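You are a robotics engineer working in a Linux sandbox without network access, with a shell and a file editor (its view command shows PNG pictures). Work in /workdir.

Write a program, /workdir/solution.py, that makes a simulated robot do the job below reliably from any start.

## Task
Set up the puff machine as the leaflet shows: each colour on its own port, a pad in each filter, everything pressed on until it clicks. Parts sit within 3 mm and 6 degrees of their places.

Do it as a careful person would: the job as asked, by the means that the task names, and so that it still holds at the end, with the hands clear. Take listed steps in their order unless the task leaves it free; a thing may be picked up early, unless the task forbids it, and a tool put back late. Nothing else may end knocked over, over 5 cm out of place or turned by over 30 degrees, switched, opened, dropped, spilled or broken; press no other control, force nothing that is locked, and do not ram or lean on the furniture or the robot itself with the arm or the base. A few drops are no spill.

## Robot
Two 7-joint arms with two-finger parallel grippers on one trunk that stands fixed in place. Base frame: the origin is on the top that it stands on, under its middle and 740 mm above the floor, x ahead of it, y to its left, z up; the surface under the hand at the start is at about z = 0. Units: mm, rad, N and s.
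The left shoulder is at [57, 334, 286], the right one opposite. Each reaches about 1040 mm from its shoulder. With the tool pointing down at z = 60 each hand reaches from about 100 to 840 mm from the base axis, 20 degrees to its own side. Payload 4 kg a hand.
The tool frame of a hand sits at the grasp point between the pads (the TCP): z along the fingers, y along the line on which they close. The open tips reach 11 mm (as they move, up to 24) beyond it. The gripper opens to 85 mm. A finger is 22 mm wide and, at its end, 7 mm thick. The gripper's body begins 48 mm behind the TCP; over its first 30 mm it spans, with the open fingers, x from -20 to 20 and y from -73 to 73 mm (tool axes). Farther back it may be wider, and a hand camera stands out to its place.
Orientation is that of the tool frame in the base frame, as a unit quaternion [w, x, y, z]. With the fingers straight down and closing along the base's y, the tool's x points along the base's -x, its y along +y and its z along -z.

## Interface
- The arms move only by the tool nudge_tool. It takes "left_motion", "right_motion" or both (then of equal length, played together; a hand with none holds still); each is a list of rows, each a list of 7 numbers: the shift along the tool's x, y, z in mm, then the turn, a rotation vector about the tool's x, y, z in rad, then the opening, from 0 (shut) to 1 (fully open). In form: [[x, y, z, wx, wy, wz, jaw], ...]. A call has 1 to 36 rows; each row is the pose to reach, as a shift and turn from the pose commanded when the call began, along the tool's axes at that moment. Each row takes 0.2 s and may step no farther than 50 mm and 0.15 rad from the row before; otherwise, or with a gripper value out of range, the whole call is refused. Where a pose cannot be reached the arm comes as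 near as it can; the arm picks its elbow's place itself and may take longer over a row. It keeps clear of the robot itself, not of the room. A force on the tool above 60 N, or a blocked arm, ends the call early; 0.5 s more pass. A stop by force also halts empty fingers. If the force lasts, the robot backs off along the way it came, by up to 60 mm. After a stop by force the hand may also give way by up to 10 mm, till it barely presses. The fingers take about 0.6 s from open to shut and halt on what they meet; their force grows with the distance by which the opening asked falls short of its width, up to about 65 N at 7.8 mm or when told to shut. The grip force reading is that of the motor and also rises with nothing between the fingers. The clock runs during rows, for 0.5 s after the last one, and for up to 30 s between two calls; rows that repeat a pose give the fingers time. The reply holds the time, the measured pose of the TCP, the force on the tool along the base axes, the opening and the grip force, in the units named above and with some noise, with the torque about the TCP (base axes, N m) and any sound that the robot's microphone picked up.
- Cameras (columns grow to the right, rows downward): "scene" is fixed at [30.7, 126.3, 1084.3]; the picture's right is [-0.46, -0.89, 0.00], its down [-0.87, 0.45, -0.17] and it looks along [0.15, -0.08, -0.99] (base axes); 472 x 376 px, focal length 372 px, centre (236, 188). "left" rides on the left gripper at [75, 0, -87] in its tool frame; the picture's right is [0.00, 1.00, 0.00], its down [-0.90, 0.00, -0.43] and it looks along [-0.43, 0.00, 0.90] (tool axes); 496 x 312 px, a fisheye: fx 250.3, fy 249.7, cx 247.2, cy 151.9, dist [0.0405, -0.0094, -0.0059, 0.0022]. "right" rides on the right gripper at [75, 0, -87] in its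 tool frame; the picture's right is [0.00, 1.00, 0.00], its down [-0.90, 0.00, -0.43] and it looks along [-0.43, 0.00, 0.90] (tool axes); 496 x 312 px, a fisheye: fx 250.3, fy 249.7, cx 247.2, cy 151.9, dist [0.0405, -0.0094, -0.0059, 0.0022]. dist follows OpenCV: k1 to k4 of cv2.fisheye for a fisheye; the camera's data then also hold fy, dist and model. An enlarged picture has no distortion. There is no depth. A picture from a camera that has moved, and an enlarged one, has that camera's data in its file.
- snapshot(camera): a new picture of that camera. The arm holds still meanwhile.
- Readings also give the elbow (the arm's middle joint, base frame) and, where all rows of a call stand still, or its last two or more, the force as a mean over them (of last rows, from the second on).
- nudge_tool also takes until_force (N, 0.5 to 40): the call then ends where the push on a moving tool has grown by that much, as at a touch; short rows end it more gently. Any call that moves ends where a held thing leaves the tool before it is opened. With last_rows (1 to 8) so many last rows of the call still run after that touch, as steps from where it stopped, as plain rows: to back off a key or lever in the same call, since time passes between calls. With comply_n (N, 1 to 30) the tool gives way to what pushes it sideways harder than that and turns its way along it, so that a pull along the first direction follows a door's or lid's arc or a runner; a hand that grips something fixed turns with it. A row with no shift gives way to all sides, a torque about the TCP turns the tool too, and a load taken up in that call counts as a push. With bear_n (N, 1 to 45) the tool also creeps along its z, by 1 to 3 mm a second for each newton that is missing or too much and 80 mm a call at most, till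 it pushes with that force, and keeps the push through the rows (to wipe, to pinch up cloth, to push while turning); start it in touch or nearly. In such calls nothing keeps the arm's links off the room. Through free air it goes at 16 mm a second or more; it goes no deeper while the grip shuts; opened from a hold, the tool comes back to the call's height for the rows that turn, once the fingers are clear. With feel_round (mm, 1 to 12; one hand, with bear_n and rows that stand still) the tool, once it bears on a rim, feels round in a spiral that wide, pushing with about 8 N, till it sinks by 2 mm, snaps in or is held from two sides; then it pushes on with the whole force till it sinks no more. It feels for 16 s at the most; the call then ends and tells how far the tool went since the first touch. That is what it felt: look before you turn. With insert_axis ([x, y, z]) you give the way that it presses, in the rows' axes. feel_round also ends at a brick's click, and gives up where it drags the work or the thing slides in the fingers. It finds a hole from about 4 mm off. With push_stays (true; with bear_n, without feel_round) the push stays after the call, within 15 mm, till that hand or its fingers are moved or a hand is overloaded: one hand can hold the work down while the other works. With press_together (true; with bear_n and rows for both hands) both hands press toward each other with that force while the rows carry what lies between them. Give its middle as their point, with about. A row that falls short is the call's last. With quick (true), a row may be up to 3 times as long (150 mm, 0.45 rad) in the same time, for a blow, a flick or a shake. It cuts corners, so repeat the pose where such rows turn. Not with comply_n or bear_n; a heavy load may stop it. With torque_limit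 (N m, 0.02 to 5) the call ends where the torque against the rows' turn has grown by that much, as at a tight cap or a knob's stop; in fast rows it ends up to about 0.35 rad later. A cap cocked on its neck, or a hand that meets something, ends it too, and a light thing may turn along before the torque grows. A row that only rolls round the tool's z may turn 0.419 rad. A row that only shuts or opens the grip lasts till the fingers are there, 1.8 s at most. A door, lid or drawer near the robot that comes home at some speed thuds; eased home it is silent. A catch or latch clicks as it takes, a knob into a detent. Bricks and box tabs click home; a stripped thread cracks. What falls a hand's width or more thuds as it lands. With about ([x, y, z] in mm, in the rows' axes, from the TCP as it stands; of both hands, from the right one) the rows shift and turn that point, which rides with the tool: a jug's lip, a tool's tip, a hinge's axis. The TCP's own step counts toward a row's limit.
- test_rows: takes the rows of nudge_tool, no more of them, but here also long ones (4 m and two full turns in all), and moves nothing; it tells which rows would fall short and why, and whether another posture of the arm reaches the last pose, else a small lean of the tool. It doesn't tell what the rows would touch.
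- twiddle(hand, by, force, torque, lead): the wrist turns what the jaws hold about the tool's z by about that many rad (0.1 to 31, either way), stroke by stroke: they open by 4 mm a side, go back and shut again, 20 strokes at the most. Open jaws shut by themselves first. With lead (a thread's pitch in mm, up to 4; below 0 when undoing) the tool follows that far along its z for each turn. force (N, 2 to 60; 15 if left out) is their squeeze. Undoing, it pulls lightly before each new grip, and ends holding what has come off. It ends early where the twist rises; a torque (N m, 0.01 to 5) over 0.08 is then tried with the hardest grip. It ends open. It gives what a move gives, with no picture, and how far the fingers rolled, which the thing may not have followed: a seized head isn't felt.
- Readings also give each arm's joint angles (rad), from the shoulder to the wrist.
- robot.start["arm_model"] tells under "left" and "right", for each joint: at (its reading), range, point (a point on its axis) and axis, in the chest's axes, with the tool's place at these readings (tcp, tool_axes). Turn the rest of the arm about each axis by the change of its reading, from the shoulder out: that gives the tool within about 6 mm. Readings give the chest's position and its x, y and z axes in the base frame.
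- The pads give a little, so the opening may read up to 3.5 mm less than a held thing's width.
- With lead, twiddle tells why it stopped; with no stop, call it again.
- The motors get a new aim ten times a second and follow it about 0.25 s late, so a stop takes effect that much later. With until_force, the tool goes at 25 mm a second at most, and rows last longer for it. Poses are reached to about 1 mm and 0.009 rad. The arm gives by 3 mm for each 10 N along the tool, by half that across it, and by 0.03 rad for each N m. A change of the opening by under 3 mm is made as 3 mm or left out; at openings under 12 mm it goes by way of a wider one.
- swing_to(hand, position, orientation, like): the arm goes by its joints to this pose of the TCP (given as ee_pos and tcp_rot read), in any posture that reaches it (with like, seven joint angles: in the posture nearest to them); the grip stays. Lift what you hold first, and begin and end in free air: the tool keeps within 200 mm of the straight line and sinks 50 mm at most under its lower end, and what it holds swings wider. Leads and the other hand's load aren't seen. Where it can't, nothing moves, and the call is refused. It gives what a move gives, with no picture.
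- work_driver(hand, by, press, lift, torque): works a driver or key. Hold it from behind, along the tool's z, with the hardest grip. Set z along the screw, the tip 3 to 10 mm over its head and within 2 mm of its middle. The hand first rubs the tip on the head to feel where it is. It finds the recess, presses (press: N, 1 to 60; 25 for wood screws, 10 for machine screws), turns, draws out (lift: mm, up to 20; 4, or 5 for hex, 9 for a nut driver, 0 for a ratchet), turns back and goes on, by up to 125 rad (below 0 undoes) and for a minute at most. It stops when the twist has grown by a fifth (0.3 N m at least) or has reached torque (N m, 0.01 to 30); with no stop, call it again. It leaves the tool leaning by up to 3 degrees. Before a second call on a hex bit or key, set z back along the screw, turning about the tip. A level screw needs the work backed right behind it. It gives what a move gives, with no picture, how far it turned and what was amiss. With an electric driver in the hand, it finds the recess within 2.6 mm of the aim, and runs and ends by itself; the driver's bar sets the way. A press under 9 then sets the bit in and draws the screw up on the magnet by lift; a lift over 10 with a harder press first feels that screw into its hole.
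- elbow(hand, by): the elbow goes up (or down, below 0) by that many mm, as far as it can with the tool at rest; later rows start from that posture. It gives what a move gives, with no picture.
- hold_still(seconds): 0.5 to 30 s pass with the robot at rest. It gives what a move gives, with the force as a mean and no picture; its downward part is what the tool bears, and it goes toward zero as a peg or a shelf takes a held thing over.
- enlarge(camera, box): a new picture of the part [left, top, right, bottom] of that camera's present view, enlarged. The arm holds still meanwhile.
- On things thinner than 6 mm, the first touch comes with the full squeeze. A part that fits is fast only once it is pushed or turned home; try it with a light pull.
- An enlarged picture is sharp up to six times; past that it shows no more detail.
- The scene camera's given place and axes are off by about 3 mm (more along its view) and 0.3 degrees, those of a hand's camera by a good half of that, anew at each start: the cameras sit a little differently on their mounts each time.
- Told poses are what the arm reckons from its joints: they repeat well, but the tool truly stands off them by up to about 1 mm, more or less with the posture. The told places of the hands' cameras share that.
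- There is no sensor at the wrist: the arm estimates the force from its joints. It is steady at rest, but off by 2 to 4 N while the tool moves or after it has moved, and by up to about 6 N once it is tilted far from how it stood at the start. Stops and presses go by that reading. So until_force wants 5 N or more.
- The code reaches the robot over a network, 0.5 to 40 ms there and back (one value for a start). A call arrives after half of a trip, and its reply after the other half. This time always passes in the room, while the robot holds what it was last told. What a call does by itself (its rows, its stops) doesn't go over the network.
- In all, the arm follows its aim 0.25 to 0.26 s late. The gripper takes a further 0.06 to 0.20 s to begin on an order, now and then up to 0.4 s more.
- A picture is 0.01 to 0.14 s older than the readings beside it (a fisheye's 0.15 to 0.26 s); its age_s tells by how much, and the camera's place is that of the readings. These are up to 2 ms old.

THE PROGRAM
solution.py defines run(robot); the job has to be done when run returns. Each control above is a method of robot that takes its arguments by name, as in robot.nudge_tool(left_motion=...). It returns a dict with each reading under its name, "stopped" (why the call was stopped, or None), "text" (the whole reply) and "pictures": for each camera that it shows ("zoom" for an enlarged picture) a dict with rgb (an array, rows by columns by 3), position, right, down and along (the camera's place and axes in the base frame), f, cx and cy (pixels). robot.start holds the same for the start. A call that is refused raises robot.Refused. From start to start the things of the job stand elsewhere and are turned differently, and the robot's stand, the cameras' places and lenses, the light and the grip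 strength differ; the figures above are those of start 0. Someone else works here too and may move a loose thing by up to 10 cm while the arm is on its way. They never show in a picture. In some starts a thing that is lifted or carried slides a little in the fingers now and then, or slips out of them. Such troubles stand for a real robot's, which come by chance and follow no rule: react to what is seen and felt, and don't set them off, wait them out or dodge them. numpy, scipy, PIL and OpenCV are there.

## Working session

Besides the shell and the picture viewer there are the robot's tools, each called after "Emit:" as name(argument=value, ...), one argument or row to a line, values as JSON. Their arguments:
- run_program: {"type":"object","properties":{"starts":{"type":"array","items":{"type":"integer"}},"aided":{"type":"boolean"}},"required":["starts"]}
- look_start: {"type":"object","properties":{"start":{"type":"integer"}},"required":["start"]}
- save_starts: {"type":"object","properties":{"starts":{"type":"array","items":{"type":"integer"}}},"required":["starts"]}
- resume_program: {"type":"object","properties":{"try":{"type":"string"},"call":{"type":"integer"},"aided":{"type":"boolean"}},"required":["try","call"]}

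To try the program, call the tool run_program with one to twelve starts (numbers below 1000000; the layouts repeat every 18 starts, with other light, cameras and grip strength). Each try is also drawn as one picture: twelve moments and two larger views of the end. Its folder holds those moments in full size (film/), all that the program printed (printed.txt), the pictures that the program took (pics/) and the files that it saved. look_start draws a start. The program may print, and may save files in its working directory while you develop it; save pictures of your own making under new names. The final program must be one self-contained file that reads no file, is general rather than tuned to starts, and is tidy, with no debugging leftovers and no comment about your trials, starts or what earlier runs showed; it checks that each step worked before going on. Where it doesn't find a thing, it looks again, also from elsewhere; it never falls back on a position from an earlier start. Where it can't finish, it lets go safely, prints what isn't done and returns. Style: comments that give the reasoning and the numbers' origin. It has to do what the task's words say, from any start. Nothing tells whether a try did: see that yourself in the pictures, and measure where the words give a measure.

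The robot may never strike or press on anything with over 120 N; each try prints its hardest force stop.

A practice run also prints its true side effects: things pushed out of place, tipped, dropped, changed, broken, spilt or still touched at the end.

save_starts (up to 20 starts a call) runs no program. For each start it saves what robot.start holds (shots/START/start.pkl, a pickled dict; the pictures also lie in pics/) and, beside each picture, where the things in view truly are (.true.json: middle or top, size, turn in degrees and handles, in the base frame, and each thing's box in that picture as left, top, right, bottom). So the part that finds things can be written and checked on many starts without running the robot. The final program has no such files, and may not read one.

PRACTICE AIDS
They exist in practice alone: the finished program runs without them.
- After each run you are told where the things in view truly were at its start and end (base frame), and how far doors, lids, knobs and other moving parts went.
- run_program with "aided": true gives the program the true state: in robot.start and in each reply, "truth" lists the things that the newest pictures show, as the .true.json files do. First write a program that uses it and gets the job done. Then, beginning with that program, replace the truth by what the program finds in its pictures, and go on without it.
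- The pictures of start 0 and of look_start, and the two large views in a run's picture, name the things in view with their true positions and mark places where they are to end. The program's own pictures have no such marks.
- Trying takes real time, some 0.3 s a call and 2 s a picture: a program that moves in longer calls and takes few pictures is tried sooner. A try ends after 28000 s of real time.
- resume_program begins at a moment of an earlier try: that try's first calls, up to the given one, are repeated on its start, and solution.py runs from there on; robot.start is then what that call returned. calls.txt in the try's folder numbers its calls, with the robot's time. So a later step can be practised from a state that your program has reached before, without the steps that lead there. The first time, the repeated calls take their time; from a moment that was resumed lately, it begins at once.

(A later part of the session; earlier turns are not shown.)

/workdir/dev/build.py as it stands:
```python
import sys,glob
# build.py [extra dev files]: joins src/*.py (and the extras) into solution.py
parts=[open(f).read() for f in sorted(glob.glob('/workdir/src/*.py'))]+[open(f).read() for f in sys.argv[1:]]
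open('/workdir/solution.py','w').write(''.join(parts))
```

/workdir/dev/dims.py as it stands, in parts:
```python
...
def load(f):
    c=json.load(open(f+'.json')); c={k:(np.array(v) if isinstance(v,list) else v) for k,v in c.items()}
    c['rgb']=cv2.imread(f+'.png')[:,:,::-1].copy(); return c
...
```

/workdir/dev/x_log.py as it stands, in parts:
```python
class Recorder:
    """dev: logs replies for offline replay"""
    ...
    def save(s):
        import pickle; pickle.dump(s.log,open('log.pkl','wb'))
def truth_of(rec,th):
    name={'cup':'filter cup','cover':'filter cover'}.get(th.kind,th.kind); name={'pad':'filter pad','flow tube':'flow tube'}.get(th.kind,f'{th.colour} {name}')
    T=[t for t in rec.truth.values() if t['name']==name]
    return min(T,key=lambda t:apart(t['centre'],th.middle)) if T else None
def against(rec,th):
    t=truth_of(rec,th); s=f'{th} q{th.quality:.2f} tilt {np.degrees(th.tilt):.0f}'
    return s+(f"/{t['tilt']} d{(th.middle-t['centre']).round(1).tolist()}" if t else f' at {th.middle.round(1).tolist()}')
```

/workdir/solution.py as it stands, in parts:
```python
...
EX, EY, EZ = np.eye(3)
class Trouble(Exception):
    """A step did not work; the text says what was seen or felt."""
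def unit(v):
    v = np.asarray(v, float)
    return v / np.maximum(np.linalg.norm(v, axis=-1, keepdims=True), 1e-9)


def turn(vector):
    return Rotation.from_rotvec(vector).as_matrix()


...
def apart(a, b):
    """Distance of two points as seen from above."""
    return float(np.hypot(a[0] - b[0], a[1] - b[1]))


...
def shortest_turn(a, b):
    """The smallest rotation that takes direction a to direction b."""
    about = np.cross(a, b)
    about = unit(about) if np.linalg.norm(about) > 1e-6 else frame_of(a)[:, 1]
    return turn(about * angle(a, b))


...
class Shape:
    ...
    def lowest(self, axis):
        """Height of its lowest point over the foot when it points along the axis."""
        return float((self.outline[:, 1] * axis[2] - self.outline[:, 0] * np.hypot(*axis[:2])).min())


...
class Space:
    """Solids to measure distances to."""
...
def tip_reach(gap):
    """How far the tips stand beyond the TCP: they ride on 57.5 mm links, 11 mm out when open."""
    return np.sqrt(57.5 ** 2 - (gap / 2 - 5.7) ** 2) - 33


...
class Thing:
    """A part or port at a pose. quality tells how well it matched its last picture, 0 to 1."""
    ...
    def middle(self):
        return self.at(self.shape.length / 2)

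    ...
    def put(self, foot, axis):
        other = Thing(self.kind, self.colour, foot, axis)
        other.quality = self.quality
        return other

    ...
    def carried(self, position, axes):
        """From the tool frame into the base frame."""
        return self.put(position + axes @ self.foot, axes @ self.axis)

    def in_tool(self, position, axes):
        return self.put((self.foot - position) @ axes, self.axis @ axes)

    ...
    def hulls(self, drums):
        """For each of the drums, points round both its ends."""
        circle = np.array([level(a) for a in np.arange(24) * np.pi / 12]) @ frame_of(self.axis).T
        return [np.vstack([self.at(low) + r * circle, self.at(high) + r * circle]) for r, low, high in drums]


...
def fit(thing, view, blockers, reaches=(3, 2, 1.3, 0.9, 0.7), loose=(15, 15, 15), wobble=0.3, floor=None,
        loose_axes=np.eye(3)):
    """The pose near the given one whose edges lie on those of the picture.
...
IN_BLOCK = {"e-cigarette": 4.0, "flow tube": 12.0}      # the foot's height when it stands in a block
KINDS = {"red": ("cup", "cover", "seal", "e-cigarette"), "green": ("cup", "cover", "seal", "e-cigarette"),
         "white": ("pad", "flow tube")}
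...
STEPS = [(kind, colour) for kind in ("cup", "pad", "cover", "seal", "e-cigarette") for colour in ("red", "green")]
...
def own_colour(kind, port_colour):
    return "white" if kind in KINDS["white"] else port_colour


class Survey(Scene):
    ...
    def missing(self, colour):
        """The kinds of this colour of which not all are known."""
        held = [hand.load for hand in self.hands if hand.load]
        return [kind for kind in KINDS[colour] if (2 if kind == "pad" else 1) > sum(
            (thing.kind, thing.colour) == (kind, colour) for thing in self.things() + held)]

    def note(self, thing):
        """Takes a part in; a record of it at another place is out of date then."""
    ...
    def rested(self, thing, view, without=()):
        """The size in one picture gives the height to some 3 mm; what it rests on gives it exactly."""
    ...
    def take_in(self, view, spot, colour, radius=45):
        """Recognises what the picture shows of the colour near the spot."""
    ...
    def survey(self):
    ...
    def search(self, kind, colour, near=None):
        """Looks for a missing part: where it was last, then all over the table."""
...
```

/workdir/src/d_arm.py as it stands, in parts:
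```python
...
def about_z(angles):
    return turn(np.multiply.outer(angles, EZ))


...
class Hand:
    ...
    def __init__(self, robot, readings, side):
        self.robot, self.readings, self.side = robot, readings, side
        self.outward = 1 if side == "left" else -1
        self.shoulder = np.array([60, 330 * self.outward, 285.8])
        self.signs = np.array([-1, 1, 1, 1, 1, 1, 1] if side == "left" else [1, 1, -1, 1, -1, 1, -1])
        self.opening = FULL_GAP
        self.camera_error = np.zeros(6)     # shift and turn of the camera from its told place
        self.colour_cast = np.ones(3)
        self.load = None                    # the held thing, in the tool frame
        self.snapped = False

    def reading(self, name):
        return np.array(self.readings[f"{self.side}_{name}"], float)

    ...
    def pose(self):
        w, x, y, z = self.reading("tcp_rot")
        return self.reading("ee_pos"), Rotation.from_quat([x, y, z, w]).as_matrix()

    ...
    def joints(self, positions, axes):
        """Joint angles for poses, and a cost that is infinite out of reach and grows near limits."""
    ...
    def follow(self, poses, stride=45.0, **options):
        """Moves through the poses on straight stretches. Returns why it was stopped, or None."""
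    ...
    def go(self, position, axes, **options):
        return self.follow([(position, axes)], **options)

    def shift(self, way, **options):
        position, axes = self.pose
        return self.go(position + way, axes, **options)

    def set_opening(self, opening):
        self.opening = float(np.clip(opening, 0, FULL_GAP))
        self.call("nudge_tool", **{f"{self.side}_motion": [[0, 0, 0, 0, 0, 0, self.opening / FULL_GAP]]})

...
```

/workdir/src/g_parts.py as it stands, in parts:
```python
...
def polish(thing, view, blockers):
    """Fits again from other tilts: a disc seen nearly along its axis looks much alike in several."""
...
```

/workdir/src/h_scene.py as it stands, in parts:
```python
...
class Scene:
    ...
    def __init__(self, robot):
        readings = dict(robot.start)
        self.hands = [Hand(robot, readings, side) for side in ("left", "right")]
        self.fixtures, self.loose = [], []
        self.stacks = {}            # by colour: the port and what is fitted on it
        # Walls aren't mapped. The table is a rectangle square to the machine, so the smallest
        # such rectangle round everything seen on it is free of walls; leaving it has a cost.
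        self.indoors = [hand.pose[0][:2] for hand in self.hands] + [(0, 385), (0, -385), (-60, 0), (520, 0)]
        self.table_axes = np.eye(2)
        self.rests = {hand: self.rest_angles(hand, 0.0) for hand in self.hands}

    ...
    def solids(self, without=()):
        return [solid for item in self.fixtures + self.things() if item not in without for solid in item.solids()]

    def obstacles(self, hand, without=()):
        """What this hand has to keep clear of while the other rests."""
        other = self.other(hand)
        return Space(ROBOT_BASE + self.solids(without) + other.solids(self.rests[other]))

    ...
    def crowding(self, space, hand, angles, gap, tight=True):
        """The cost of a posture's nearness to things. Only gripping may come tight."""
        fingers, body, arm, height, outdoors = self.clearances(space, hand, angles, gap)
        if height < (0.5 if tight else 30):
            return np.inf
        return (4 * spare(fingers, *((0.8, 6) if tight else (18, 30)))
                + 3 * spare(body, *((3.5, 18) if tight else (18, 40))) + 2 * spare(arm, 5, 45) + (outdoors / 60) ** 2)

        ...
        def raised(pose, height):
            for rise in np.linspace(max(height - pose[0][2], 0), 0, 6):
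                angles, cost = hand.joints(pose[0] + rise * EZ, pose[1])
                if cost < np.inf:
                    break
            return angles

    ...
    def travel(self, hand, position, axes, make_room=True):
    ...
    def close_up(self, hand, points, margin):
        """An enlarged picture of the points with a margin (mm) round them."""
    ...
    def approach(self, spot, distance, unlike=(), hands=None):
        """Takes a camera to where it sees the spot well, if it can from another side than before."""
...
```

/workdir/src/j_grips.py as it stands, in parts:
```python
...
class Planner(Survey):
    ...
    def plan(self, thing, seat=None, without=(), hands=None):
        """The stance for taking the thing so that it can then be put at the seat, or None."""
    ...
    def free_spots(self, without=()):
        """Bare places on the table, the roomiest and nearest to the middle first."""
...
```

```bash
cd /workdir && cat > src/k_job.py <<'E'


# ---------------------------------------------------------------- doing the steps

TOUCH = 8.0         # N: a touch, clear of the 2 to 4 N by which the force reading is off in motion
FIRMEST = 48.0      # N: over the 45 N that a push fit may take, under the arm's own stop at 60 N


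class Job(Planner):
    """Takes the parts one by one and fits them."""

    def seat(self, kind, colour):
        """The part as it will sit on the port of that colour."""
        return Thing(kind, own_colour(kind, colour), np.r_[self.stacks[colour][0].foot[:2], GRIPS[kind].seat])

    def measure(self, thing, view):
        """Brings the records round a loose part up to date. Returns its own."""
        blockers = Space(view.robot_solids + self.solids([thing]))
        if thing.kind in IN_BLOCK and thing.tilt < 0.1 and thing.bottom < 20:
            seen = fit(thing, view, blockers, (4, 2.5, 1.5, 1, 0.8), loose=(3, 3, 0.1), wobble=0.01)
        else:
            seen = fit(thing, view, blockers, (4, 3, 2, 1.3, 0.9, 0.7), loose=(8, 8, 5))
            seen = self.rested(polish(seen, view, blockers), view, [thing])
        self.loose.remove(thing)
        if seen.quality > 0.5:
            self.note(seen)
        for colour in KINDS:
            if colour != "white" or thing.kind in self.missing(colour):
                self.take_in(view, thing.middle, colour, 70)
        for seen in self.loose:
            if (seen.kind, seen.colour) == (thing.kind, thing.colour) and apart(seen.middle, thing.middle) < 35:
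                return seen
        self.last_seen[thing.kind, thing.colour] = thing.middle
        raise Trouble(f"the {thing} is no longer where it was")

    def take(self, thing, stance, seat):
        """Looks at the part from above its grip, then takes and lifts it. Returns the hand."""
        hand = stance.hand
        for _ in range(4):
            hand.set_opening(stance.opening)
            self.travel(hand, *stance.raised(HOVER))
            thing = self.measure(thing, self.close_up(hand, thing.middle, 60))
            before, stance = stance, self.plan(thing, seat, hands=[hand])
            if stance is None:
                raise Trouble(f"seen from close by, the {thing} has no room for the {hand.side} hand")
            if (np.linalg.norm(stance.position - before.position) < 15
                    and Rotation.from_matrix(before.axes.T @ stance.axes).magnitude() < 0.3):
                break
        else:
            raise Trouble(f"the {thing} looks different each time")
        hand.opening = stance.opening
        hand.go(*stance.raised(HOVER - 5))
        # The second, short move takes out the first one's error.
        if hand.go(*stance.raised(8), until_force=TOUCH + 2) or hand.go(*stance.raised(0), until_force=TOUCH + 2):
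            raise Trouble(f"the fingers met something on their way to the {thing}")
        hold = stance.hold
        hand.set_opening(hold.opening)
        if not max(hold.opening + 0.6, hold.gap - 4) < hand.gap < hold.width + 2.5:
            gap = hand.gap
            hand.set_opening(stance.opening)
            raise Trouble(f"the fingers shut to {gap:.1f} mm on the {thing}")
        # The pads centre and square it; for the rest it stays as it lay.
        part = thing.in_tool(*hand.pose)
        if not hold.endwise:
            part = part.put(part.middle * (1, 0, 1) - unit(part.axis * (1, 0, 1)) * part.shape.length / 2,
                            part.axis * (1, 0, 1))
        hand.load, hand.hold, hand.source = part, hold, thing
        self.loose.remove(thing)
        stopped = hand.shift(25 * EZ, stride=8) or hand.shift((HOVER - 25) * EZ, stride=25)
        if stopped:
            raise Trouble(f"lifting the {thing} was stopped: {stopped}")
        return hand

    def stance_for_load(self, hand, place):
        return self.stance(self.obstacles(hand), hand, dataclasses.replace(hand.hold, part=hand.load), place, inertia=0.25)

    def measure_load(self, hand, view):
        """Where the held part sits in the fingers; it may have slid or turned."""
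        position, axes = hand.pose
        held, blockers = hand.load.carried(position, axes), Space(view.robot_solids)
        best = fit(held, view, blockers, (2, 1.3, 0.9, 0.7), loose=(1.5, 1, 1.5), wobble=0.05, tool=axes)
        if best.quality < 0.6:
            pivot = position + (tip_reach(hand.gap) - 8) * axes[:, 2]
            for slide, twist in itertools.product((0, 4, 8, -4), (0, 0.2, -0.2, 0.4, -0.4)):
                rotation = turn(twist * axes[:, 1])
                start = held.put(pivot + rotation @ (held.foot - pivot) - slide * EZ, rotation @ held.axis)
                other = fit(start, view, blockers, (4, 3, 2, 1.3, 0.9, 0.7), loose=(5, 1, 5), tool=axes)
                if other.quality > best.quality + 0.03:
                    best = other
        if best.quality < 0.3:
            raise Trouble(f"the {hand.load} does not show in the fingers")
        hand.load = best.in_tool(position, axes)

    def aim(self, hand, colour):
        """Brings the held part over its socket and measures both in one picture, so that the
        camera's and the arm's errors drop out. Returns the stance that seats it."""
        kind, stack = hand.load.kind, self.stacks[colour]
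        seat, socket = self.seat(kind, colour), [thing for thing in stack if thing.kind != "pad"][-1]
        height = HOVER if seat.shape.radius > 15 else GRIPS[kind].entry + 28
        stance = self.stance_for_load(hand, seat)
        for _ in range(3):
            if stance is None:
                break
            self.travel(hand, *stance.raised(height))
            held = hand.load.carried(*hand.pose)
            view = self.close_up(hand, np.vstack(held.hulls(held.shape.drums) + socket.hulls(socket.shape.drums)), 8)
            self.measure_load(hand, view)
            position, axes = hand.pose
            held = hand.load.carried(position, axes)
            seen = fit(socket, view, Space(view.robot_solids + self.solids([socket]) + held.solids()),
                       loose=(1.5, 1.5, 0.3), wobble=0.003)
            if seen.quality < 0.3:
                raise Trouble(f"the {socket} does not show where it belongs")
            seat.foot[:2] = seen.foot[:2]
            axes = shortest_turn(held.axis, EZ) @ axes
            stance = dataclasses.replace(stance, position=seat.foot - axes @ hand.load.foot, axes=axes)
            angles, cost = hand.joints(stance.position, axes)
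            if cost + self.crowding(self.obstacles(hand), hand, angles, hand.gap) == np.inf:
                stance = self.stance_for_load(hand, seat)
            elif held.tilt < 0.07 and apart(held.foot, seat.foot) < 6:
                return stance
        raise Trouble(f"the {hand.load} can't be fitted as it sits in the fingers")

    @staticmethod
    def press(hand, rest, deepest):
        """Pushes down in small steps till it snaps, yielding sideways. rest is the unloaded force."""
        while not hand.snapped and hand.pose[0][2] > deepest:
            force = hand.reading("force") - rest
            if force[2] > FIRMEST:
                break
            # The arm gives 0.15 mm a newton across the tool; half of that per step doesn't overshoot.
            aside = np.clip(0.08 * np.sign(force) * np.maximum(np.abs(force) - 3, 0), -1, 1) * (1, 1, 0)
            if hand.shift(aside - 2 * EZ):
                break

    @staticmethod
    def let_go(hand, rest, opening):
        """Takes the push off first, or the arm would spring on as the fingers open."""
        force = hand.reading("force") - rest
        if force[2] > 4:
            hand.shift(0.35 * (force[2] - 2) * EZ)
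        hand.set_opening(opening)
        part, hand.load = hand.load.carried(*hand.pose), None
        hand.shift(HOVER * EZ, stride=20)
        return part

    def insert(self, hand, colour):
        """Sets the held part into its socket and presses it home."""
        kind = hand.load.kind
        grip = GRIPS[kind]
        for attempt in range(3):
            stance = self.aim(hand, colour)
            hand.follow([stance.raised(grip.entry + 14)], stride=25)
            hand.go(*stance.raised(grip.entry + 5))
            rest, hand.snapped = hand.reading("force"), False
            hand.go(*stance.raised(-1.5), until_force=TOUCH)
            if kind != "pad":
                self.press(hand, rest, stance.position[2] - 4)
            short = hand.pose[0][2] - stance.position[2]
            if hand.snapped or short < grip.entry - 2.5:
                self.let_go(hand, rest, stance.opening)
                return
            hand.shift(30 * EZ, stride=10)
        raise Trouble(f"the {hand.load} does not go into its socket")

    def inspect(self, hand, kind, colour):
        seat = self.seat(kind, colour)
        view = self.close_up(hand, np.vstack(seat.hulls(seat.shape.drums)), 20)
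        seen = fit(seat, view, Space(view.robot_solids + self.solids()), loose=(3, 3, 3), wobble=0.1)
        self.stacks[colour].append(seat)
        return seen

    def set_down(self, hand, seat=None):
        """Puts the held part on a bare spot, if it can on one from which it can be fitted."""
        source, best = hand.source, None
        places = []
        if source.kind not in IN_BLOCK or source.tilt > 0.1:
            for spot, yaw in itertools.product(self.free_spots()[:4], np.arange(6) * np.pi / 3):
                axis = about_z(yaw) @ source.axis
                foot = (spot - axis * source.shape.length / 2) * (1, 1, 0) - source.shape.lowest(axis) * EZ
                if yaw == 0 or np.sin(source.tilt) > 0.1:
                    places.append(source.put(foot, axis))
        for place in places + [source]:
            stance = self.stance_for_load(hand, place)
            if stance:
                onward = self.plan(place, seat) if seat else stance
                cost = stance.cost + (onward.cost if onward else 100) + 20 * (place is source)
                if best is None or cost < best[0]:
                    best = cost, stance
        if best is None:
            raise Trouble(f"there is nowhere to put the {hand.load} down")
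        stance = best[1]
        self.travel(hand, *stance.raised(HOVER))
        hand.follow([stance.raised(25)], stride=25)
        rest = hand.reading("force")
        hand.go(*stance.raised(-0.5), until_force=TOUCH)
        self.note(self.let_go(hand, rest, stance.opening))

    def make_room(self, thing, seat):
        """Moves the loose neighbour that is in the way, or else the part itself, to a bare spot."""
        near = [other for other in self.loose if other is not thing and apart(other.middle, thing.middle) < 110]
        near.sort(key=lambda other: apart(other.middle, thing.middle))
        for other in [other for other in near if self.plan(thing, seat, [other])] + [thing] + near:
            stance = self.plan(other)
            if stance:
                self.set_down(self.take(other, stance, None), seat if other is thing else None)
                return
        self.measure(thing, self.close_up(self.approach(thing.middle, 230), thing.middle, 60))
        raise Trouble(f"no hand has room to take the {thing}")

    def attempt(self, kind, colour):
        """One go at a step; tells whether the part is fitted then."""
        seat = self.seat(kind, colour)
        if not any(str(thing) == str(seat) for thing in self.loose):
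            self.search(kind, seat.colour, self.last_seen.get((kind, seat.colour)))
        plans = [(thing, self.plan(thing, seat)) for thing in self.loose if str(thing) == str(seat)]
        if not plans:
            raise Trouble(f"the {seat} is not to be seen")
        thing, stance = min(plans, key=lambda pair: pair[1].cost if pair[1] else np.inf)
        if stance is None:
            self.make_room(thing, seat)
            return False
        hand = self.take(thing, stance, seat)
        self.insert(hand, colour)
        self.inspect(hand, kind, colour)
        return True

    def recover(self):
        """After trouble: hands up out of the way and empty."""
        for hand in self.hands:
            if hand.load and hand.gap < max(hand.hold.opening + 0.6, hand.hold.gap - 6):
                self.last_seen[hand.load.kind, hand.load.colour] = hand.load.carried(*hand.pose).middle
                hand.load = None
            if hand.pose[0][2] < 150:
                hand.shift(60 * EZ, stride=15)
            if hand.load:
                self.set_down(hand)

    def step(self, kind, colour):
        for _ in range(8):
            try:
                self.recover() if _ else None
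                if self.attempt(kind, colour):
                    return True
            except Trouble as trouble:
                print(f"{kind} for the {colour} port: {trouble}")
        return False


def run(robot):
    job = Job(robot)
    work(job)


def work(job):
    job.survey()
    failed = set()
    for kind, colour in STEPS:
        if colour in failed or not job.step(kind, colour):
            failed.add(colour)
            print(f"NOT DONE: {kind} for the {colour} port")
    for hand in job.hands:
        job.rest(hand)
E
python - <<'E'
def sub(p,a,b,n=1):
    s=open(p).read(); assert s.count(a)>=1,(p,a); open(p,'w').write(s.replace(a,b))
sub('/workdir/src/h_scene.py','''        self.stacks = {}            # by colour: the port and what is fitted on it
''','''        self.stacks = {}            # by colour: the port and what is fitted on it
        self.last_seen = {}         # by kind and colour: where a part went missing
''')
sub('/workdir/src/d_arm.py','''        self.load = None                    # the held thing, in the tool frame
''','''        self.load = None                    # the held thing, in the tool frame
        self.hold = self.source = None      # how it was to be held, and how it lay before
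''')
E
cat > dev/x_run.py <<'E'

def trace(job,rec):
    import time
    def wrap(name,after):
        f=getattr(job,name)
        def g(*a,**k):
            k0=len(rec.log); r=f(*a,**k); after(r,k0,*a); return r
        setattr(job,name,g)
    def slant(p): return round(np.degrees(np.arctan2(p.axis[0],-p.axis[2])),1)
    def lean(axes): return round(np.degrees(np.arccos(-axes[2,2])))
    wrap('measure',lambda r,k0,*a: print(f'  [{k0}] seen',against(rec,r),file=LOG))
    wrap('take',lambda h,k0,*a: print(f'  [{k0}] took {h.load} {h.side} slant {slant(h.load)} lean {lean(h.pose[1])} gap {h.gap} open {a[1].opening:.0f} cost {a[1].cost:.1f} foot {h.load.foot.round(1)}',file=LOG))
    def ml(r,k0,h,v):
        held=h.load.carried(*h.pose); print(f'  [{k0}] load slant {slant(h.load)} foot {h.load.foot.round(1)} gap {h.gap}',against(rec,held),file=LOG)
    wrap('measure_load',ml)
    def aim(s,k0,h,c):
        foot=s.position+s.axes@h.load.foot; print(f'  [{k0}] aim lean {lean(s.axes)} socket-port {(foot-job.stacks[c][0].foot)[:2].round(1)}',file=LOG); job._st=s
    wrap('aim',aim)
    def curve(k0,h):
        z=job._st.position
        return ' '.join(f"{r[h.side+'_ee_pos'][2]-z[2]:.1f}:{r[h.side+'_force'][2]:.0f}({r[h.side+'_force'][0]:.0f},{r[h.side+'_force'][1]:.0f})"+('*' if 'snap' in r['text'] else '') for r in rec.log[k0:] if 'clock' in r)
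    wrap('press',lambda r,k0,h,*a: print(f'  [{k0}] press',curve(k0-2,h),file=LOG))
    wrap('inspect',lambda r,k0,*a: print(f'  [{k0}] inspect',r and against(rec,r),r and (r.foot-job.seat(r.kind,a[2]).foot).round(1),(truth_of(rec,job.seat(a[1],a[2])) or {}).get('centre'),file=LOG))
    wrap('set_down',lambda r,k0,*a: print(f'[{k0}] set down {job.loose[-1]} at {job.loose[-1].middle.round()}'))
    wrap('search',lambda r,k0,*a: print(f'[{k0}..{len(rec.log)}] search',a[:2]))
    def sv(r,k0):
        print('cams',[h.camera_error.round(4).tolist() for h in job.hands],[f.kind for f in job.fixtures],{c:s[0].foot.round(1).tolist() for c,s in job.stacks.items()},file=LOG)
        for th in job.loose: print('  ',against(rec,th),file=LOG)
    wrap('survey',sv)
    wrap('step',lambda r,k0,*a: print(f'[{k0}..{len(rec.log)}] step',a,r,'t',job.hands[0].readings['clock'],file=LOG))

def run(robot):
    import time
    global LOG
    LOG=open('trace.txt','w')
    rec=Recorder(robot); job=Job(rec); t=time.process_time(); trace(job,rec)
    try: work(job)
    finally:
        rec.save(); print('cpu',round(time.process_time()-t),'snaps',sum('snap' in r.get('text','') for r in rec.log)); LOG.close()
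E
python dev/build.py dev/x_log.py dev/x_run.py && python -c "
import ast;ast.parse(open('/workdir/solution.py').read())"
```

```text
(no output)
```

Emit:
run_program(
  starts=[0,5],
  aided=true,
)

```text
start 0: the program ran to its end; ended at 628 s after 441 calls; force stops 0; side effects: none; picture: runs/014_start0/film.png
truly, at the start (base frame, mm): filter pad middle [234.0, 426.0, 7.0], turned 8.0 degrees; filter pad middle [345.0, -349.0, 7.0], turned 5.0 degrees; green filter cup middle [369.0, 257.0, 15.0], turned 35.0 degrees; green filter cover middle [146.0, -19.0, 15.0], turned -99.0 degrees; green seal middle [419.0, -344.0, 10.0], turned 125.0 degrees; green e-cigarette middle [336.0, 433.0, 56.0], turned -87.0 degrees; red filter cup middle [214.0, -291.0, 15.0], turned 24.0 degrees; red filter cover middle [155.0, 64.0, 15.0], turned -119.0 degrees; red seal middle [396.0, 390.0, 9.0], turned -121.0 degrees; red e-cigarette middle [407.0, -179.0, 56.0], turned -94.0 degrees; flow tube middle [404.0, -223.0, 58.0], turned -94.0 degrees; puff machine leaflet middle [631.0, 219.0, 133.0], turned -86.0 degrees; parts block middle [410.0, -134.0, 12.0], turned -94.0 degrees; parts block middle [338.0, 388.0, 12.0], turned -87.0 degrees
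truly, at the end (base frame, mm): filter pad middle [315.0, 91.0, 75.0], turned 18.0 degrees; green filter cup middle [315.0, 178.0, 59.0], turned 10.0 degrees; green filter cover middle [315.0, 178.0, 83.0], turned -159.0 degrees; green seal middle [315.0, 179.0, 105.0], turned -180.0 degrees; green e-cigarette middle [315.0, 179.0, 156.0], turned -81.0 degrees; red filter cup middle [315.0, 92.0, 59.0], turned 15.0 degrees; red filter cover middle [315.0, 92.0, 83.0], turned -114.0 degrees; red seal middle [315.0, 92.0, 102.0], turned 49.0 degrees; red e-cigarette middle [315.0, 92.0, 153.0], turned -93.0 degrees; flow tube middle [315.0, 16.0, 91.0], turned -96.0 degrees; parts block middle [338.0, 388.0, 12.0], turned -88.0 degrees
cpu 77 snaps 7

start 5: the program ran to its end; ended at 672 s after 438 calls; force stops 0; side effects: none; picture: runs/014_start5/film.png
truly, at the start (base frame, mm): filter pad middle [112.0, 200.0, 7.0], turned 67.0 degrees; filter pad middle [184.0, -181.0, 7.0], turned 121.0 degrees; green filter cup middle [435.0, -23.0, 15.0], turned 33.0 degrees; green filter cover middle [437.0, 99.0, 15.0], turned 138.0 degrees; green seal middle [324.0, -67.0, 9.0], turned -49.0 degrees; green e-cigarette middle [331.0, 403.0, 56.0], turned -98.0 degrees; red filter cup middle [232.0, -46.0, 15.0], turned -169.0 degrees; red filter cover middle [440.0, 310.0, 15.0], turned -153.0 degrees; red seal middle [171.0, 192.0, 9.0], turned 0.0 degrees; red e-cigarette middle [292.0, -265.0, 56.0], turned -82.0 degrees; flow tube middle [298.0, -310.0, 58.0], turned -82.0 degrees; puff machine leaflet middle [611.0, 167.0, 133.0], turned -83.0 degrees; parts block middle [325.0, 359.0, 12.0], turned -98.0 degrees; parts block middle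 [285.0, -221.0, 12.0], turned -82.0 degrees
truly, at the end (base frame, mm): filter pad middle [315.0, 92.0, 75.0], turned 67.0 degrees; filter pad middle [181.0, -175.0, 7.0], turned 118.0 degrees; green filter cup middle [315.0, 178.0, 59.0], turned 63.0 degrees; green filter cover middle [437.0, 99.0, 15.0], turned 138.0 degrees; green seal middle [324.0, -67.0, 9.0], turned -49.0 degrees; green e-cigarette middle [331.0, 403.0, 56.0], turned -98.0 degrees; red filter cup middle [315.0, 92.0, 59.0], turned -169.0 degrees; red filter cover middle [315.0, 92.0, 83.0], turned 168.0 degrees; red seal middle [314.0, 93.0, 101.0], turned -22.0 degrees; red e-cigarette middle [312.0, 97.0, 152.0], turned -69.0 degrees; flow tube middle [316.0, 18.0, 90.0], turned -32.0 degrees; parts block middle [325.0, 359.0, 12.0], turned -98.0 degrees; parts block middle [285.0, -220.0, 12.0], turned -82.0 degrees
pad for the red port: seen from close by, the pad has no room for the left hand
pad for the green port: no hand has room to take the pad
pad for the green port: seen from close by, the pad has no room for the left hand
pad for the green port: no hand has room to take the pad
pad for the green port: no hand has room to take the pad
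pad for the green port: seen from close by, the pad has no room for the left hand
pad for the green port: no hand has room to take the pad
pad for the green port: no hand has room to take the pad
pad for the green port: no hand has room to take the pad
NOT DONE: pad for the green port
NOT DONE: cover for the green port
NOT DONE: seal for the green port
e-cigarette for the red port: the red seal does not show where it belongs
[311] set down red e-cigarette at [ 290. -264.   75.]
e-cigarette for the red port: the red seal does not show where it belongs
[329] set down red e-cigarette at [ 288. -265.   76.]
e-cigarette for the red port: the red e-cigarette is no longer where it was
[339..346] search ('e-cigarette', 'red')
e-cigarette for the red port: the red seal does not show where it belongs
[359] set down red e-cigarette at [ 450. -150.   18.]
NOT DONE: e-cigarette for the green port
cpu 108 snaps 6
```

```bash
cd /workdir && cat runs/014_start0/trace.txt | cut -c1-260
```

```text
cams [[-1.3662, -0.9152, -2.0227, 0.0003, 0.0028, 0.0007], [-2.4012, -0.8716, 2.2807, -0.0015, -0.0011, -0.0011]] ['machine', 'leaflet', 'block', 'block'] {'red': [315.3, 93.3, 42.0], 'green': [315.2, 179.5, 42.0], 'white': [315.4, 17.1, 42.0]}
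   green e-cigarette q0.82 tilt 0/0 d[-0.5, 2.1, -0.0]
   red e-cigarette q0.82 tilt 0/0 d[1.4, 1.6, -0.0]
   flow tube q0.74 tilt 1/0 d[0.7, 1.1, 0.0]
   red cover q0.73 tilt 0/0 d[0.3, 0.9, -0.5]
   red cup q0.73 tilt 0/0 d[0.4, 1.2, -0.5]
   red seal q0.92 tilt 90/90 d[0.7, 2.5, 0.6]
   green cover q0.71 tilt 0/0 d[0.8, 0.6, -0.5]
   green cup q0.80 tilt 0/0 d[0.2, 2.1, -0.5]
   green seal q0.83 tilt 90/90 d[0.5, 1.0, -0.4]
   pad q0.60 tilt 4/0 d[-0.5, -0.5, -5.3]
   pad q0.77 tilt 0/0 d[0.4, 2.4, -0.0]
  [119] seen red cup q0.86 tilt 0/0 d[0.8, 1.5, -0.5]
  [114] took red cup left slant 15.0 lean 15 gap 49.7 open 67 cost 1.6 foot [-10.8   0.   30.8]
  [128] load slant 15.1 foot [-10.7   1.8  31.2] gap 49.7 red cup q0.86 tilt 0/0 d[0.9, 2.2, -0.3]
  [125] aim lean 15 socket-port [0.2 0.4]
  [131] press 16.9:-1(1,0) 7.9:0(2,-0) 7.9:4(2,-0) 7.7:9(2,0) 7.1:11(1,1) 4.7:11(2,1) 4.7:14(1,1) 4.2:19(0,2) 3.7:23(-0,2) 3.3:26(-1,3) -0.7:23(-0,2)*
  [143] inspect red cup q0.92 tilt 0/0 d[0.9, 1.9, -1.5] [ 0.6  0.6 -1. ] [315.0, 92.0, 59.0]
[114..145] step ('cup', 'red') True t 253.4
  [150] seen green cup q0.80 tilt 0/0 d[0.1, 0.9, -0.5]
  [145] took green cup right slant -0.3 lean 0 gap 49.1 open 67 cost 1.4 foot [-0.8  0.  30.7]
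  [159] load slant -0.8 foot [-1.  -0.1 31.7] gap 49.1 green cup q0.86 tilt 1/0 d[-0.4, 0.6, -1.5]
  [156] aim lean 1 socket-port [-0.1 -0.5]
  [162] press 17.5:-3(1,0) 8.1:0(1,-1) 8.1:4(0,-2) 8.1:7(-0,-3) 7.8:8(-0,-4) 6.9:11(-1,-4) 4.7:9(-1,-3) 4.7:12(-2,-4) 4.5:15(-2,-5) 4.2:18(-2,-6) 3.8:21(-2,-5) 3.8:23(-2,-6) 3.0:26(-3,-7) 3.0:28(-3,-8) -1.1:25(-1,-5)*
  [178] inspect green cup q0.88 tilt 2/0 d[-0.2, 0.4, -1.7] [-0.3 -1.7 -1.2] [315.0, 178.0, 59.0]
[145..180] step ('cup', 'green') True t 295.1
  [184] seen pad q0.85 tilt 0/0 d[0.4, 0.8, -0.0]
  [180] took pad right slant 29.9 lean 30 gap 40.0 open 56 cost 5.4 foot [-13.8   0.   29. ]
  [194] load slant 29.6 foot [-13.8   0.6  29.4] gap 40.0 pad q0.94 tilt 0/0 d[0.5, 0.9, -0.5]
  [190] aim lean 30 socket-port [ 0.2 -0.6]
  [199] inspect pad q0.95 tilt 0/0 d[-0.7, 0.0, -12.2] [ 0.  -1.2 -1.2] [315.0, 94.0, 160.0]
[180..201] step ('pad', 'red') True t 327.2
  [206] seen pad q0.76 tilt 0/0 d[-0.1, 1.1, -0.0]
  [201] took pad right slant -14.9 lean 15 gap 40.0 open 56 cost 5.5 foot [10.1  0.  29.6]
  [215] load slant -14.9 foot [ 9.3 -0.6 30.2] gap 40.0 pad q0.89 tilt 0/0 d[-0.6, 0.2, -0.6]
  [212] aim lean 15 socket-port [-0.  -0.4]
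  [220] inspect pad q0.94 tilt 0/0 d[-0.3, 0.5, -85.1] [-0.5  0.  -1.1] [315.0, 179.0, 159.0]
[201..222] step ('pad', 'green') True t 360.2
  [226] seen red cover q0.77 tilt 0/0 d[-0.1, 0.9, -0.5]
  [222] took red cover right slant -15.0 lean 15 gap 52.0 open 69 cost 1.8 foot [ 8.5  0.  24.2]
  [235] load slant -14.7 foot [ 7.6  0.  24.9] gap 52.0 red cover q0.91 tilt 1/0 d[-0.5, -0.0, -0.9]
  [232] aim lean 15 socket-port [-0.3 -0.7]
  [238] press 9.6:-2(1,1) 0.8:3(0,0) 0.7:6(-0,-0) 0.6:10(-1,-2) -0.4:13(-2,-2)*
  [244] inspect red cover q0.78 tilt 0/0 d[-0.3, 0.4, -1.8] [-0.6 -0.9 -1.3] [315.0, 92.0, 83.0]
[222..246] step ('cover', 'red') True t 389.9
  [250] seen green cover q0.73 tilt 0/0 d[0.5, 0.7, -0.5]
  [246] took green cover right slant -15.2 lean 15 gap 52.0 open 69 cost 1.8 foot [ 9.  -0.  24.4]
  [259] load slant -14.8 foot [ 6.8 -0.7 25.5] gap 52.0 green cover q0.90 tilt 0/0 d[-1.2, 0.3, -0.5]
  [256] aim lean 15 socket-port [-0.3 -0.6]
  [262] press 9.6:-2(1,1) 0.7:-1(1,-0) 0.6:2(1,-1) 0.5:5(0,-2) 0.5:9(-1,-3) 0.5:12(-0,-4) 0.4:15(-2,-5) 0.3:18(-3,-6) 0.3:20(-3,-7) -0.3:21(-3,-6)*
  [273] inspect green cover q0.80 tilt 0/0 d[-0.3, 0.8, -2.0] [-0.5 -0.7 -1.5] [315.0, 178.0, 83.0]
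[246..275] step ('cover', 'green') True t 422.8
  [280] seen red seal q0.86 tilt 87/90 d[0.8, 2.3, 0.7]
  [275] took red seal left slant 60.0 lean 27 gap 16.4 open 35 cost 6.2 foot [-18.5   0.   32.6]
  [290] load slant 59.7 foot [-18.8   1.3  32.4] gap 16.4 red seal q0.64 tilt 1/2 d[-0.2, 1.7, -0.2]
  [286] aim lean 60 socket-port [-0.2 -0.5]
  [293] press 13.9:-1(1,0) 5.2:-4(1,0) 5.1:1(1,1) 5.1:6(2,1) 4.9:10(2,2) 4.2:14(2,2) 3.6:16(1,3) 1.9:16(-1,2) 0.4:19(-1,2) -0.1:22(-1,2) -1.0:23(-1,3) -3.0:23(-0,2) -3.3:29(-0,3) -3.5:31(-0,3) -3.6:36(-0,4) -3.8:40(0,4) -3.9:44(0,4) -4.1:46(2,4)
  [312] inspect red seal q0.66 tilt 3/6 d[0.4, 2.2, -1.3] [-0.4  0.2  1.2] [314.0, 91.0, 103.0]
[275..314] step ('seal', 'red') True t 471.4
  [319] seen green seal q0.78 tilt 88/90 d[1.1, 1.5, -0.3]
  [314] took green seal right slant 45.2 lean 42 gap 16.4 open 35 cost 5.8 foot [-12.6   0.   37.4]
  [329] load slant 44.1 foot [-11.7   0.7  36.9] gap 18.7 green seal q0.63 tilt 1/2 d[0.7, 0.0, 2.6]
  [325] aim lean 44 socket-port [ 0.2 -0.7]
  [332] press 13.8:-0(0,2) 9.8:-1(-0,1) 9.8:2(1,-0) 9.7:5(0,-0) 9.7:9(0,-2) 9.3:11(-1,-2) 8.6:14(-1,-1) 8.2:16(-1,-1) 7.3:18(-2,0) 6.6:20(-2,-0) 5.0:22(-2,-0) 4.2:22(-3,-0) 1.3:20(-3,1) -0.4:21(-4,-1) -0.6:24(-4,-1) -0.9:27(-4,-0) -1.9:28(-4,-2) -4.5:28(-3,-1)
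  [351] inspect green seal q0.48 tilt 2/10 d[1.7, -1.4, -3.9] [ 0.7 -2.4  0.6] [314.0, 179.0, 105.0]
[314..353] step ('seal', 'green') True t 521.8
  [357] seen red e-cigarette q0.71 tilt 0/0 d[-1.0, 3.8, -0.0]
  [353] took red e-cigarette right slant 0.0 lean 0 gap 9.5 open 24 cost 0.9 foot [-1.  -0.  95.6]
  [366] load slant -1.9 foot [ 0.6  1.  94.9] gap 9.5 red e-cigarette q0.60 tilt 2/1 d[-0.7, 3.6, 0.8]
  [363] aim lean 2 socket-port [-0.2 -0.1]
  [369] press 17.7:-2(0,0) 17.3:-1(0,1) 16.0:0(-1,1) 15.1:4(-1,2) 14.7:5(-1,1) 11.0:2(-1,2) 10.1:3(-0,2) 9.1:5(-0,1) 9.1:10(-1,-0) 8.8:11(-1,0) 8.5:14(-1,0) 6.3:15(-1,0) 2.9:11(-1,1)*
  [383] inspect red e-cigarette q0.57 tilt 1/1 d[0.4, 0.6, -0.8] [ 0.5 -1.1  1.2] [315.0, 92.0, 153.0]
[353..385] step ('e-cigarette', 'red') True t 556.1
  [391] seen green e-cigarette q0.68 tilt 1/0 d[-0.1, 1.8, -0.0]
  [385] took green e-cigarette left slant -14.8 lean 15 gap 9.5 open 24 cost 1.1 foot [16.9  0.  95.6]
  [400] load slant -15.8 foot [18.1 -1.1 95.4] gap 9.5 green e-cigarette q0.66 tilt 1/0 d[0.1, 1.7, 0.2]
  [397] aim lean 16 socket-port [-1.2  1.9]
  [403] press 18.8:-0(3,-1) 13.6:-2(3,-0) 13.6:2(3,-0) 13.6:7(2,0) 13.3:11(2,0) 10.8:11(2,-0) 10.5:13(2,-0) 8.5:15(2,-1) 4.9:10(4,-1)*
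  [413] inspect green e-cigarette q0.60 tilt 5/1 d[1.4, 1.2, -3.7] [ 4.5 -2.   1.5] [315.0, 179.0, 156.0]
[385..415] step ('e-cigarette', 'green') True t 593.4
  [419] seen flow tube q0.72 tilt 0/0 d[0.9, 1.6, 0.0]
  [415] took flow tube left slant 0.1 lean 0 gap 21.6 open 38 cost 1.2 foot [-0.8 -0.  99.2]
  [428] load slant -0.1 foot [-0.6 -0.3 99.2] gap 21.6 flow tube q0.84 tilt 0/0 d[-0.0, 2.2, -0.0]
  [425] aim lean 0 socket-port [0.4 0.5]
  [431] press 17.0:-0(2,-1) 4.1:-3(2,-0) 4.1:2(1,0) 4.1:7(0,1) 4.1:11(-0,2) 3.7:14(0,1) 0.5:10(1,0)*
  [439] inspect flow tube q0.81 tilt 0/1 d[0.9, 1.2, -1.5] [ 0.6  0.1 -0.5] [315.0, 16.0, 91.0]
[415..441] step ('flow tube', 'white') True t 624.5
```

View /workdir/runs/014_start0/film.png

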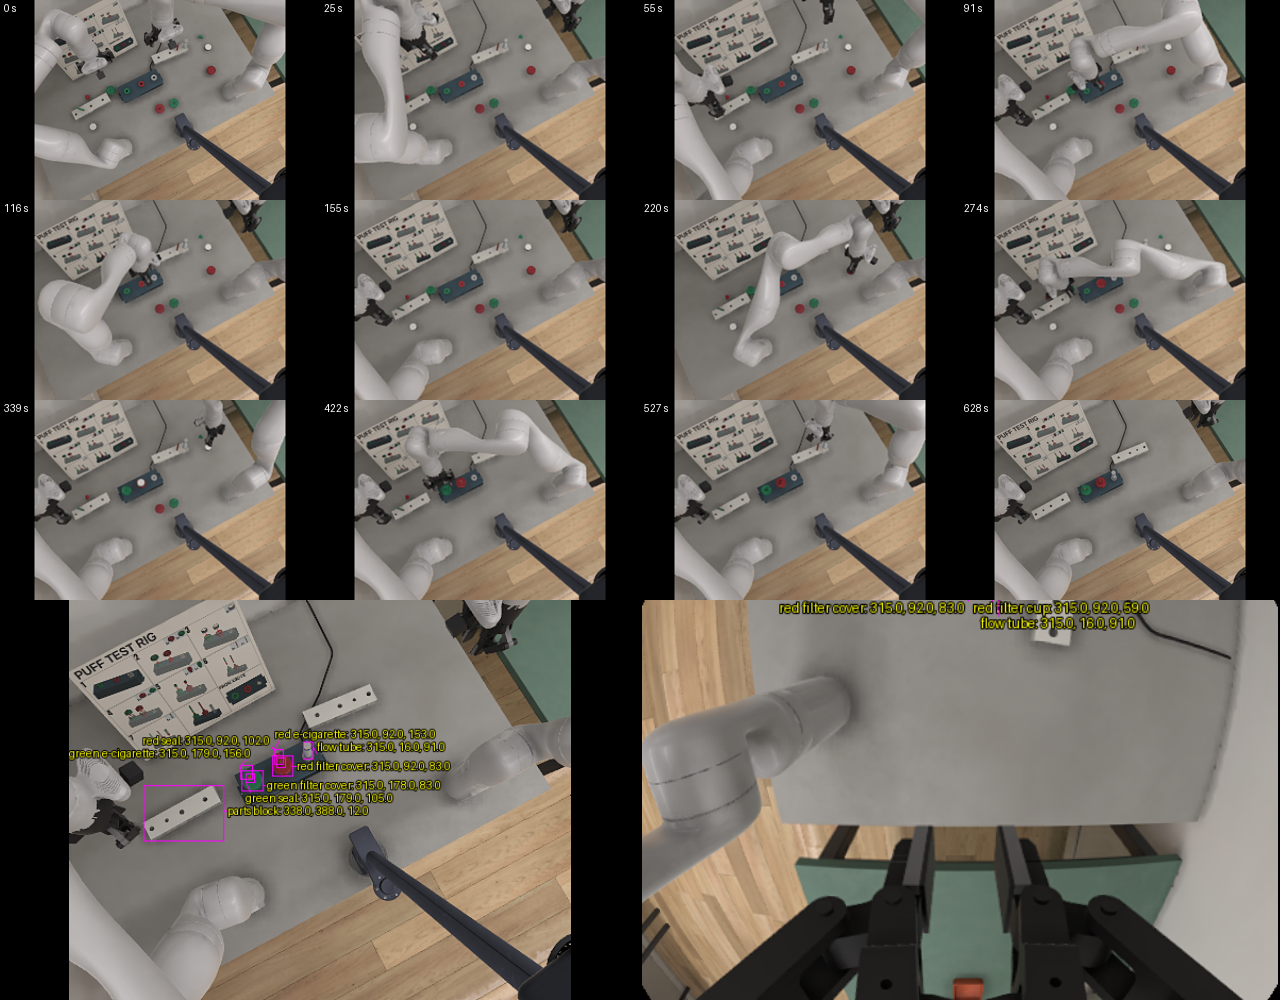

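```bash
cd /workdir && cat runs/014_start5/trace.txt | cut -c1-230 | sed -n '1,1p;11,80p'
```

```text
cams [[-0.2916, -0.5146, 1.1019, -0.0007, -0.0007, -0.0008], [2.5199, -0.8078, -5.5167, 0.001, -0.0005, -0.0019]] ['machine', 'leaflet', 'block', 'block'] {'red': [314.9, 93.6, 42.0], 'green': [315.1, 179.7, 42.0], 'white': [314.8
   pad q0.77 tilt 0/0 d[-0.7, 2.6, -0.0]
   pad q0.80 tilt 0/0 d[0.5, 2.4, -0.0]
  [113] seen red cup q0.87 tilt 0/0 d[0.0, 2.4, -0.5]
  [109] took red cup left slant 15.1 lean 15 gap 49.9 open 67 cost 1.3 foot [-10.4   0.   31.2]
  [122] load slant 14.7 foot [-11.3  -0.9  31.4] gap 49.9 red cup q0.75 tilt 0/0 d[-0.8, 1.6, -0.6]
  [119] aim lean 15 socket-port [-0.4  0.7]
  [125] press 16.8:2(-1,0) 5.6:-3(-0,-2) 5.6:2(-1,-1) 5.6:8(-2,-0) 5.4:10(-2,0) 4.7:14(-2,1) 4.0:17(-4,2) 3.3:22(-4,3) -0.4:16(-2,1)*
  [135] inspect red cup q0.91 tilt 2/1 d[-0.3, 2.0, -1.1] [-0.4  0.1 -0.6] [315.0, 92.0, 59.0]
[109..137] step ('cup', 'red') True t 229.0
  [143] seen green cup q0.82 tilt 0/0 d[0.5, 0.7, -0.5]
  [137] took green cup right slant -0.2 lean 0 gap 49.9 open 67 cost 1.3 foot [ 0.1  0.  30.3]
  [152] load slant -0.6 foot [-1.2  1.  31.2] gap 49.9 green cup q0.86 tilt 0/1 d[0.9, 1.1, -1.1]
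  [149] aim lean 1 socket-port [ 0.3 -0.9]
  [155] press 17.2:-0(1,-1) 4.4:0(-1,2) 4.4:4(0,0) 4.4:7(-1,-0) 4.3:10(-2,-2) 4.0:12(-2,-2) 3.6:15(-2,-4) 2.9:18(-3,-5) -0.8:14(-2,-5)*
  [165] inspect green cup q0.90 tilt 0/1 d[1.1, 0.9, -1.7] [ 1.  -0.7 -1.2] [315.0, 178.0, 59.0]
[137..167] step ('cup', 'green') True t 271.5
  [173] seen pad q0.55 tilt 26/0 d[10.1, 5.0, -23.8]
  [181] seen pad q0.74 tilt 0/0 d[0.9, 0.3, -0.0]
  [174] took pad right slant 15.0 lean 15 gap 40.2 open 56 cost 4.8 foot [-10.6   0.   30.2]
  [190] load slant 15.0 foot [-10.6   1.2  30.9] gap 40.2 pad q0.88 tilt 0/0 d[1.0, 0.5, -0.3]
  [187] aim lean 15 socket-port [ 1.2 -0.7]
  [195] inspect pad q0.95 tilt 0/0 d[0.9, 0.1, -20.4] [ 1.  -1.4 -1.4] [314.0, 94.0, 161.0]
[167..197] step ('pad', 'red') True t 325.5
  [201] seen pad q0.83 tilt 0/0 d[0.8, 0.4, -0.0]
  [209] seen pad q0.64 tilt 14/0 d[7.1, 3.0, -14.3]
  [214] seen pad q0.60 tilt 23/0 d[12.3, 1.0, -20.4]
  [218] seen pad q0.85 tilt 0/0 d[0.2, 2.2, -0.0]
  [223] seen pad q0.53 tilt 17/0 d[9.5, -0.2, -23.2]
  [228] seen pad q0.53 tilt 5/0 d[5.5, 0.3, -10.4]
  [232] seen pad q0.51 tilt 30/0 d[13.2, -5.1, -27.6]
  [236] seen pad q0.50 tilt 30/0 d[11.5, -4.8, -25.0]
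[197..236] step ('pad', 'green') False t 386.9
  [241] seen red cover q0.78 tilt 0/0 d[-0.1, 0.7, -0.5]
  [236] took red cover right slant -14.7 lean 15 gap 51.9 open 69 cost 2.0 foot [ 9.9  0.  25.1]
  [250] load slant -14.9 foot [ 9.2  0.9 25.9] gap 51.9 red cover q0.90 tilt 0/0 d[1.1, 0.1, -0.5]
  [247] aim lean 15 socket-port [ 1.1 -1.2]
  [253] press 10.1:0(0,-1) 0.6:0(-0,-1) 0.5:4(-0,-2) 0.5:8(-0,-4) 0.4:11(-1,-5) 0.3:15(0,-5) -0.5:17(-1,-6)*
  [261] inspect red cover q0.85 tilt 0/0 d[1.1, 0.8, -1.8] [ 1.1 -0.8 -1.3] [315.0, 92.0, 83.0]
[236..263] step ('cover', 'red') True t 428.9
  [267] seen red seal q0.85 tilt 87/90 d[0.3, 1.0, 0.7]
  [263] took red seal right slant 74.8 lean 13 gap 16.4 open 35 cost 8.1 foot [-21.2   0.   24.9]
  [277] load slant 74.8 foot [-22.7   1.1  24.3] gap 18.7 red seal q0.71 tilt 0/3 d[2.1, -0.3, 0.1]
  [273] aim lean 75 socket-port [ 1.9 -1.5]
  [280] press 13.2:-0(2,2) 6.6:-1(2,1) 6.7:3(2,1) 6.7:6(2,0) 6.6:10(2,-0) 6.3:14(2,-1) 5.0:16(2,-2) 4.5:18(2,-2) 4.1:20(2,-3) 2.8:20(2,-1) 2.6:24(2,-2) 2.4:28(1,-4) 2.3:29(2,-3) -1.1:28(1,-3)*
  [295] inspect red seal q0.43 tilt 0/4 d[0.4, -0.1, -0.5] [-0.5 -0.6  0. ] [314.0, 93.0, 101.0]
[263..297] step ('seal', 'red') True t 469.2
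  [302] seen red e-cigarette q0.71 tilt 0/0 d[-2.4, 0.8, 0.0]
  [297] took red e-cigarette left slant 14.9 lean 15 gap 9.8 open 24 cost 1.2 foot [-17.5   0.   94.7]
  [311] load slant 14.1 foot [-19.    1.2  94.3] gap 9.8 red e-cigarette q0.59 tilt 1/1 d[0.2, 2.5, -0.3]
  [320] seen red e-cigarette q0.84 tilt 1/0 d[-2.6, -0.1, 21.1]
  [316] took red e-cigarette left slant 15.1 lean 14 gap 9.8 open 24 cost 1.0 foot [-17.2   0.   95.4]
  [329] load slant 39.4 foot [-49.6   1.2  77.6] gap 9.8 red e-cigarette q0.57 tilt 25/1 d[9.0, 9.3, 25.7]
  [350] seen red e-cigarette q0.86 tilt 74/76 d[10.9, 6.4, 9.8]
  [346] took red e-cigarette right slant 29.9 lean 45 gap 9.8 open 24 cost 2.4 foot [-38.3   0.   89.8]
  [359] load slant 31.8 foot [-42.5   0.3  89.4] gap 9.8 red e-cigarette q0.56 tilt 2/2 d[-7.3, -2.5, 13.8]
  [368] seen red e-cigarette q0.64 tilt 88/90 d[-1.6, 1.0, 1.4]
  [372] seen red e-cigarette q0.63 tilt 82/90 d[-0.9, 0.8, 6.0]
  [376] seen red e-cigarette q0.69 tilt 84/90 d[-1.3, 0.8, 4.6]
  [364] took red e-cigarette right slant 44.5 lean 39 gap 9.4 open 24 cost 1.7 foot [-56.8   0.   78.4]
  [386] load slant 45.7 foot [-57.5   0.6  77.8] gap 9.4 red e-cigarette q0.62 tilt 1/6 d[2.2, -4.1, -1.0]
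  [382] aim lean 46 socket-port [-0.9 -0.1]
  [389] press 19.0:-1(1,0) 11.4:-3(2,-1) 11.0:1(2,-2) 8.9:1(3,-2) 6.2:2(3,-1) 5.2:3(3,-2) 4.5:4(2,-1) 4.4:7(2,-1) 3.4:9(2,-1) 2.7:11(1,-0) 0.7:12(1,-1) -1.0:13(1,-1)*
  [402] inspect red e-cigarette q0.60 tilt 1/5 d[3.4, -4.7, -1.3] [ 0.9 -1.7 -0.3] [312.0, 97.0, 152.0]
[297..404] step ('e-cigarette', 'red') True t 630.2
  [408] seen flow tube q0.80 tilt 1/0 d[0.9, 0.5, -0.0]
  [412] seen flow tube q0.73 tilt 1/0 d[1.3, 0.8, -0.0]
  [404] took flow tube right slant -14.8 lean 14 gap 21.4 open 38 cost 1.6 foot [18.9  0.  98.6]
  [421] load slant -14.0 foot [17.7  1.5 99.1] gap 21.4 flow tube q0.65 tilt 1/2 d[0.2, 0.5, -0.0]
  [418] aim lean 14 socket-port [ 0.9 -0.6]
  [424] press 16.2:-0(-1,0) 5.2:-6(0,1) 5.3:-3(-0,2) 5.3:3(-0,1) 5.3:7(-1,0) 5.3:11(-1,0) 4.8:14(-1,-1) 4.4:17(-1,-0) 4.1:19(-2,-1) 3.4:23(-1,-1) -0.1:19(2,-1)*
```

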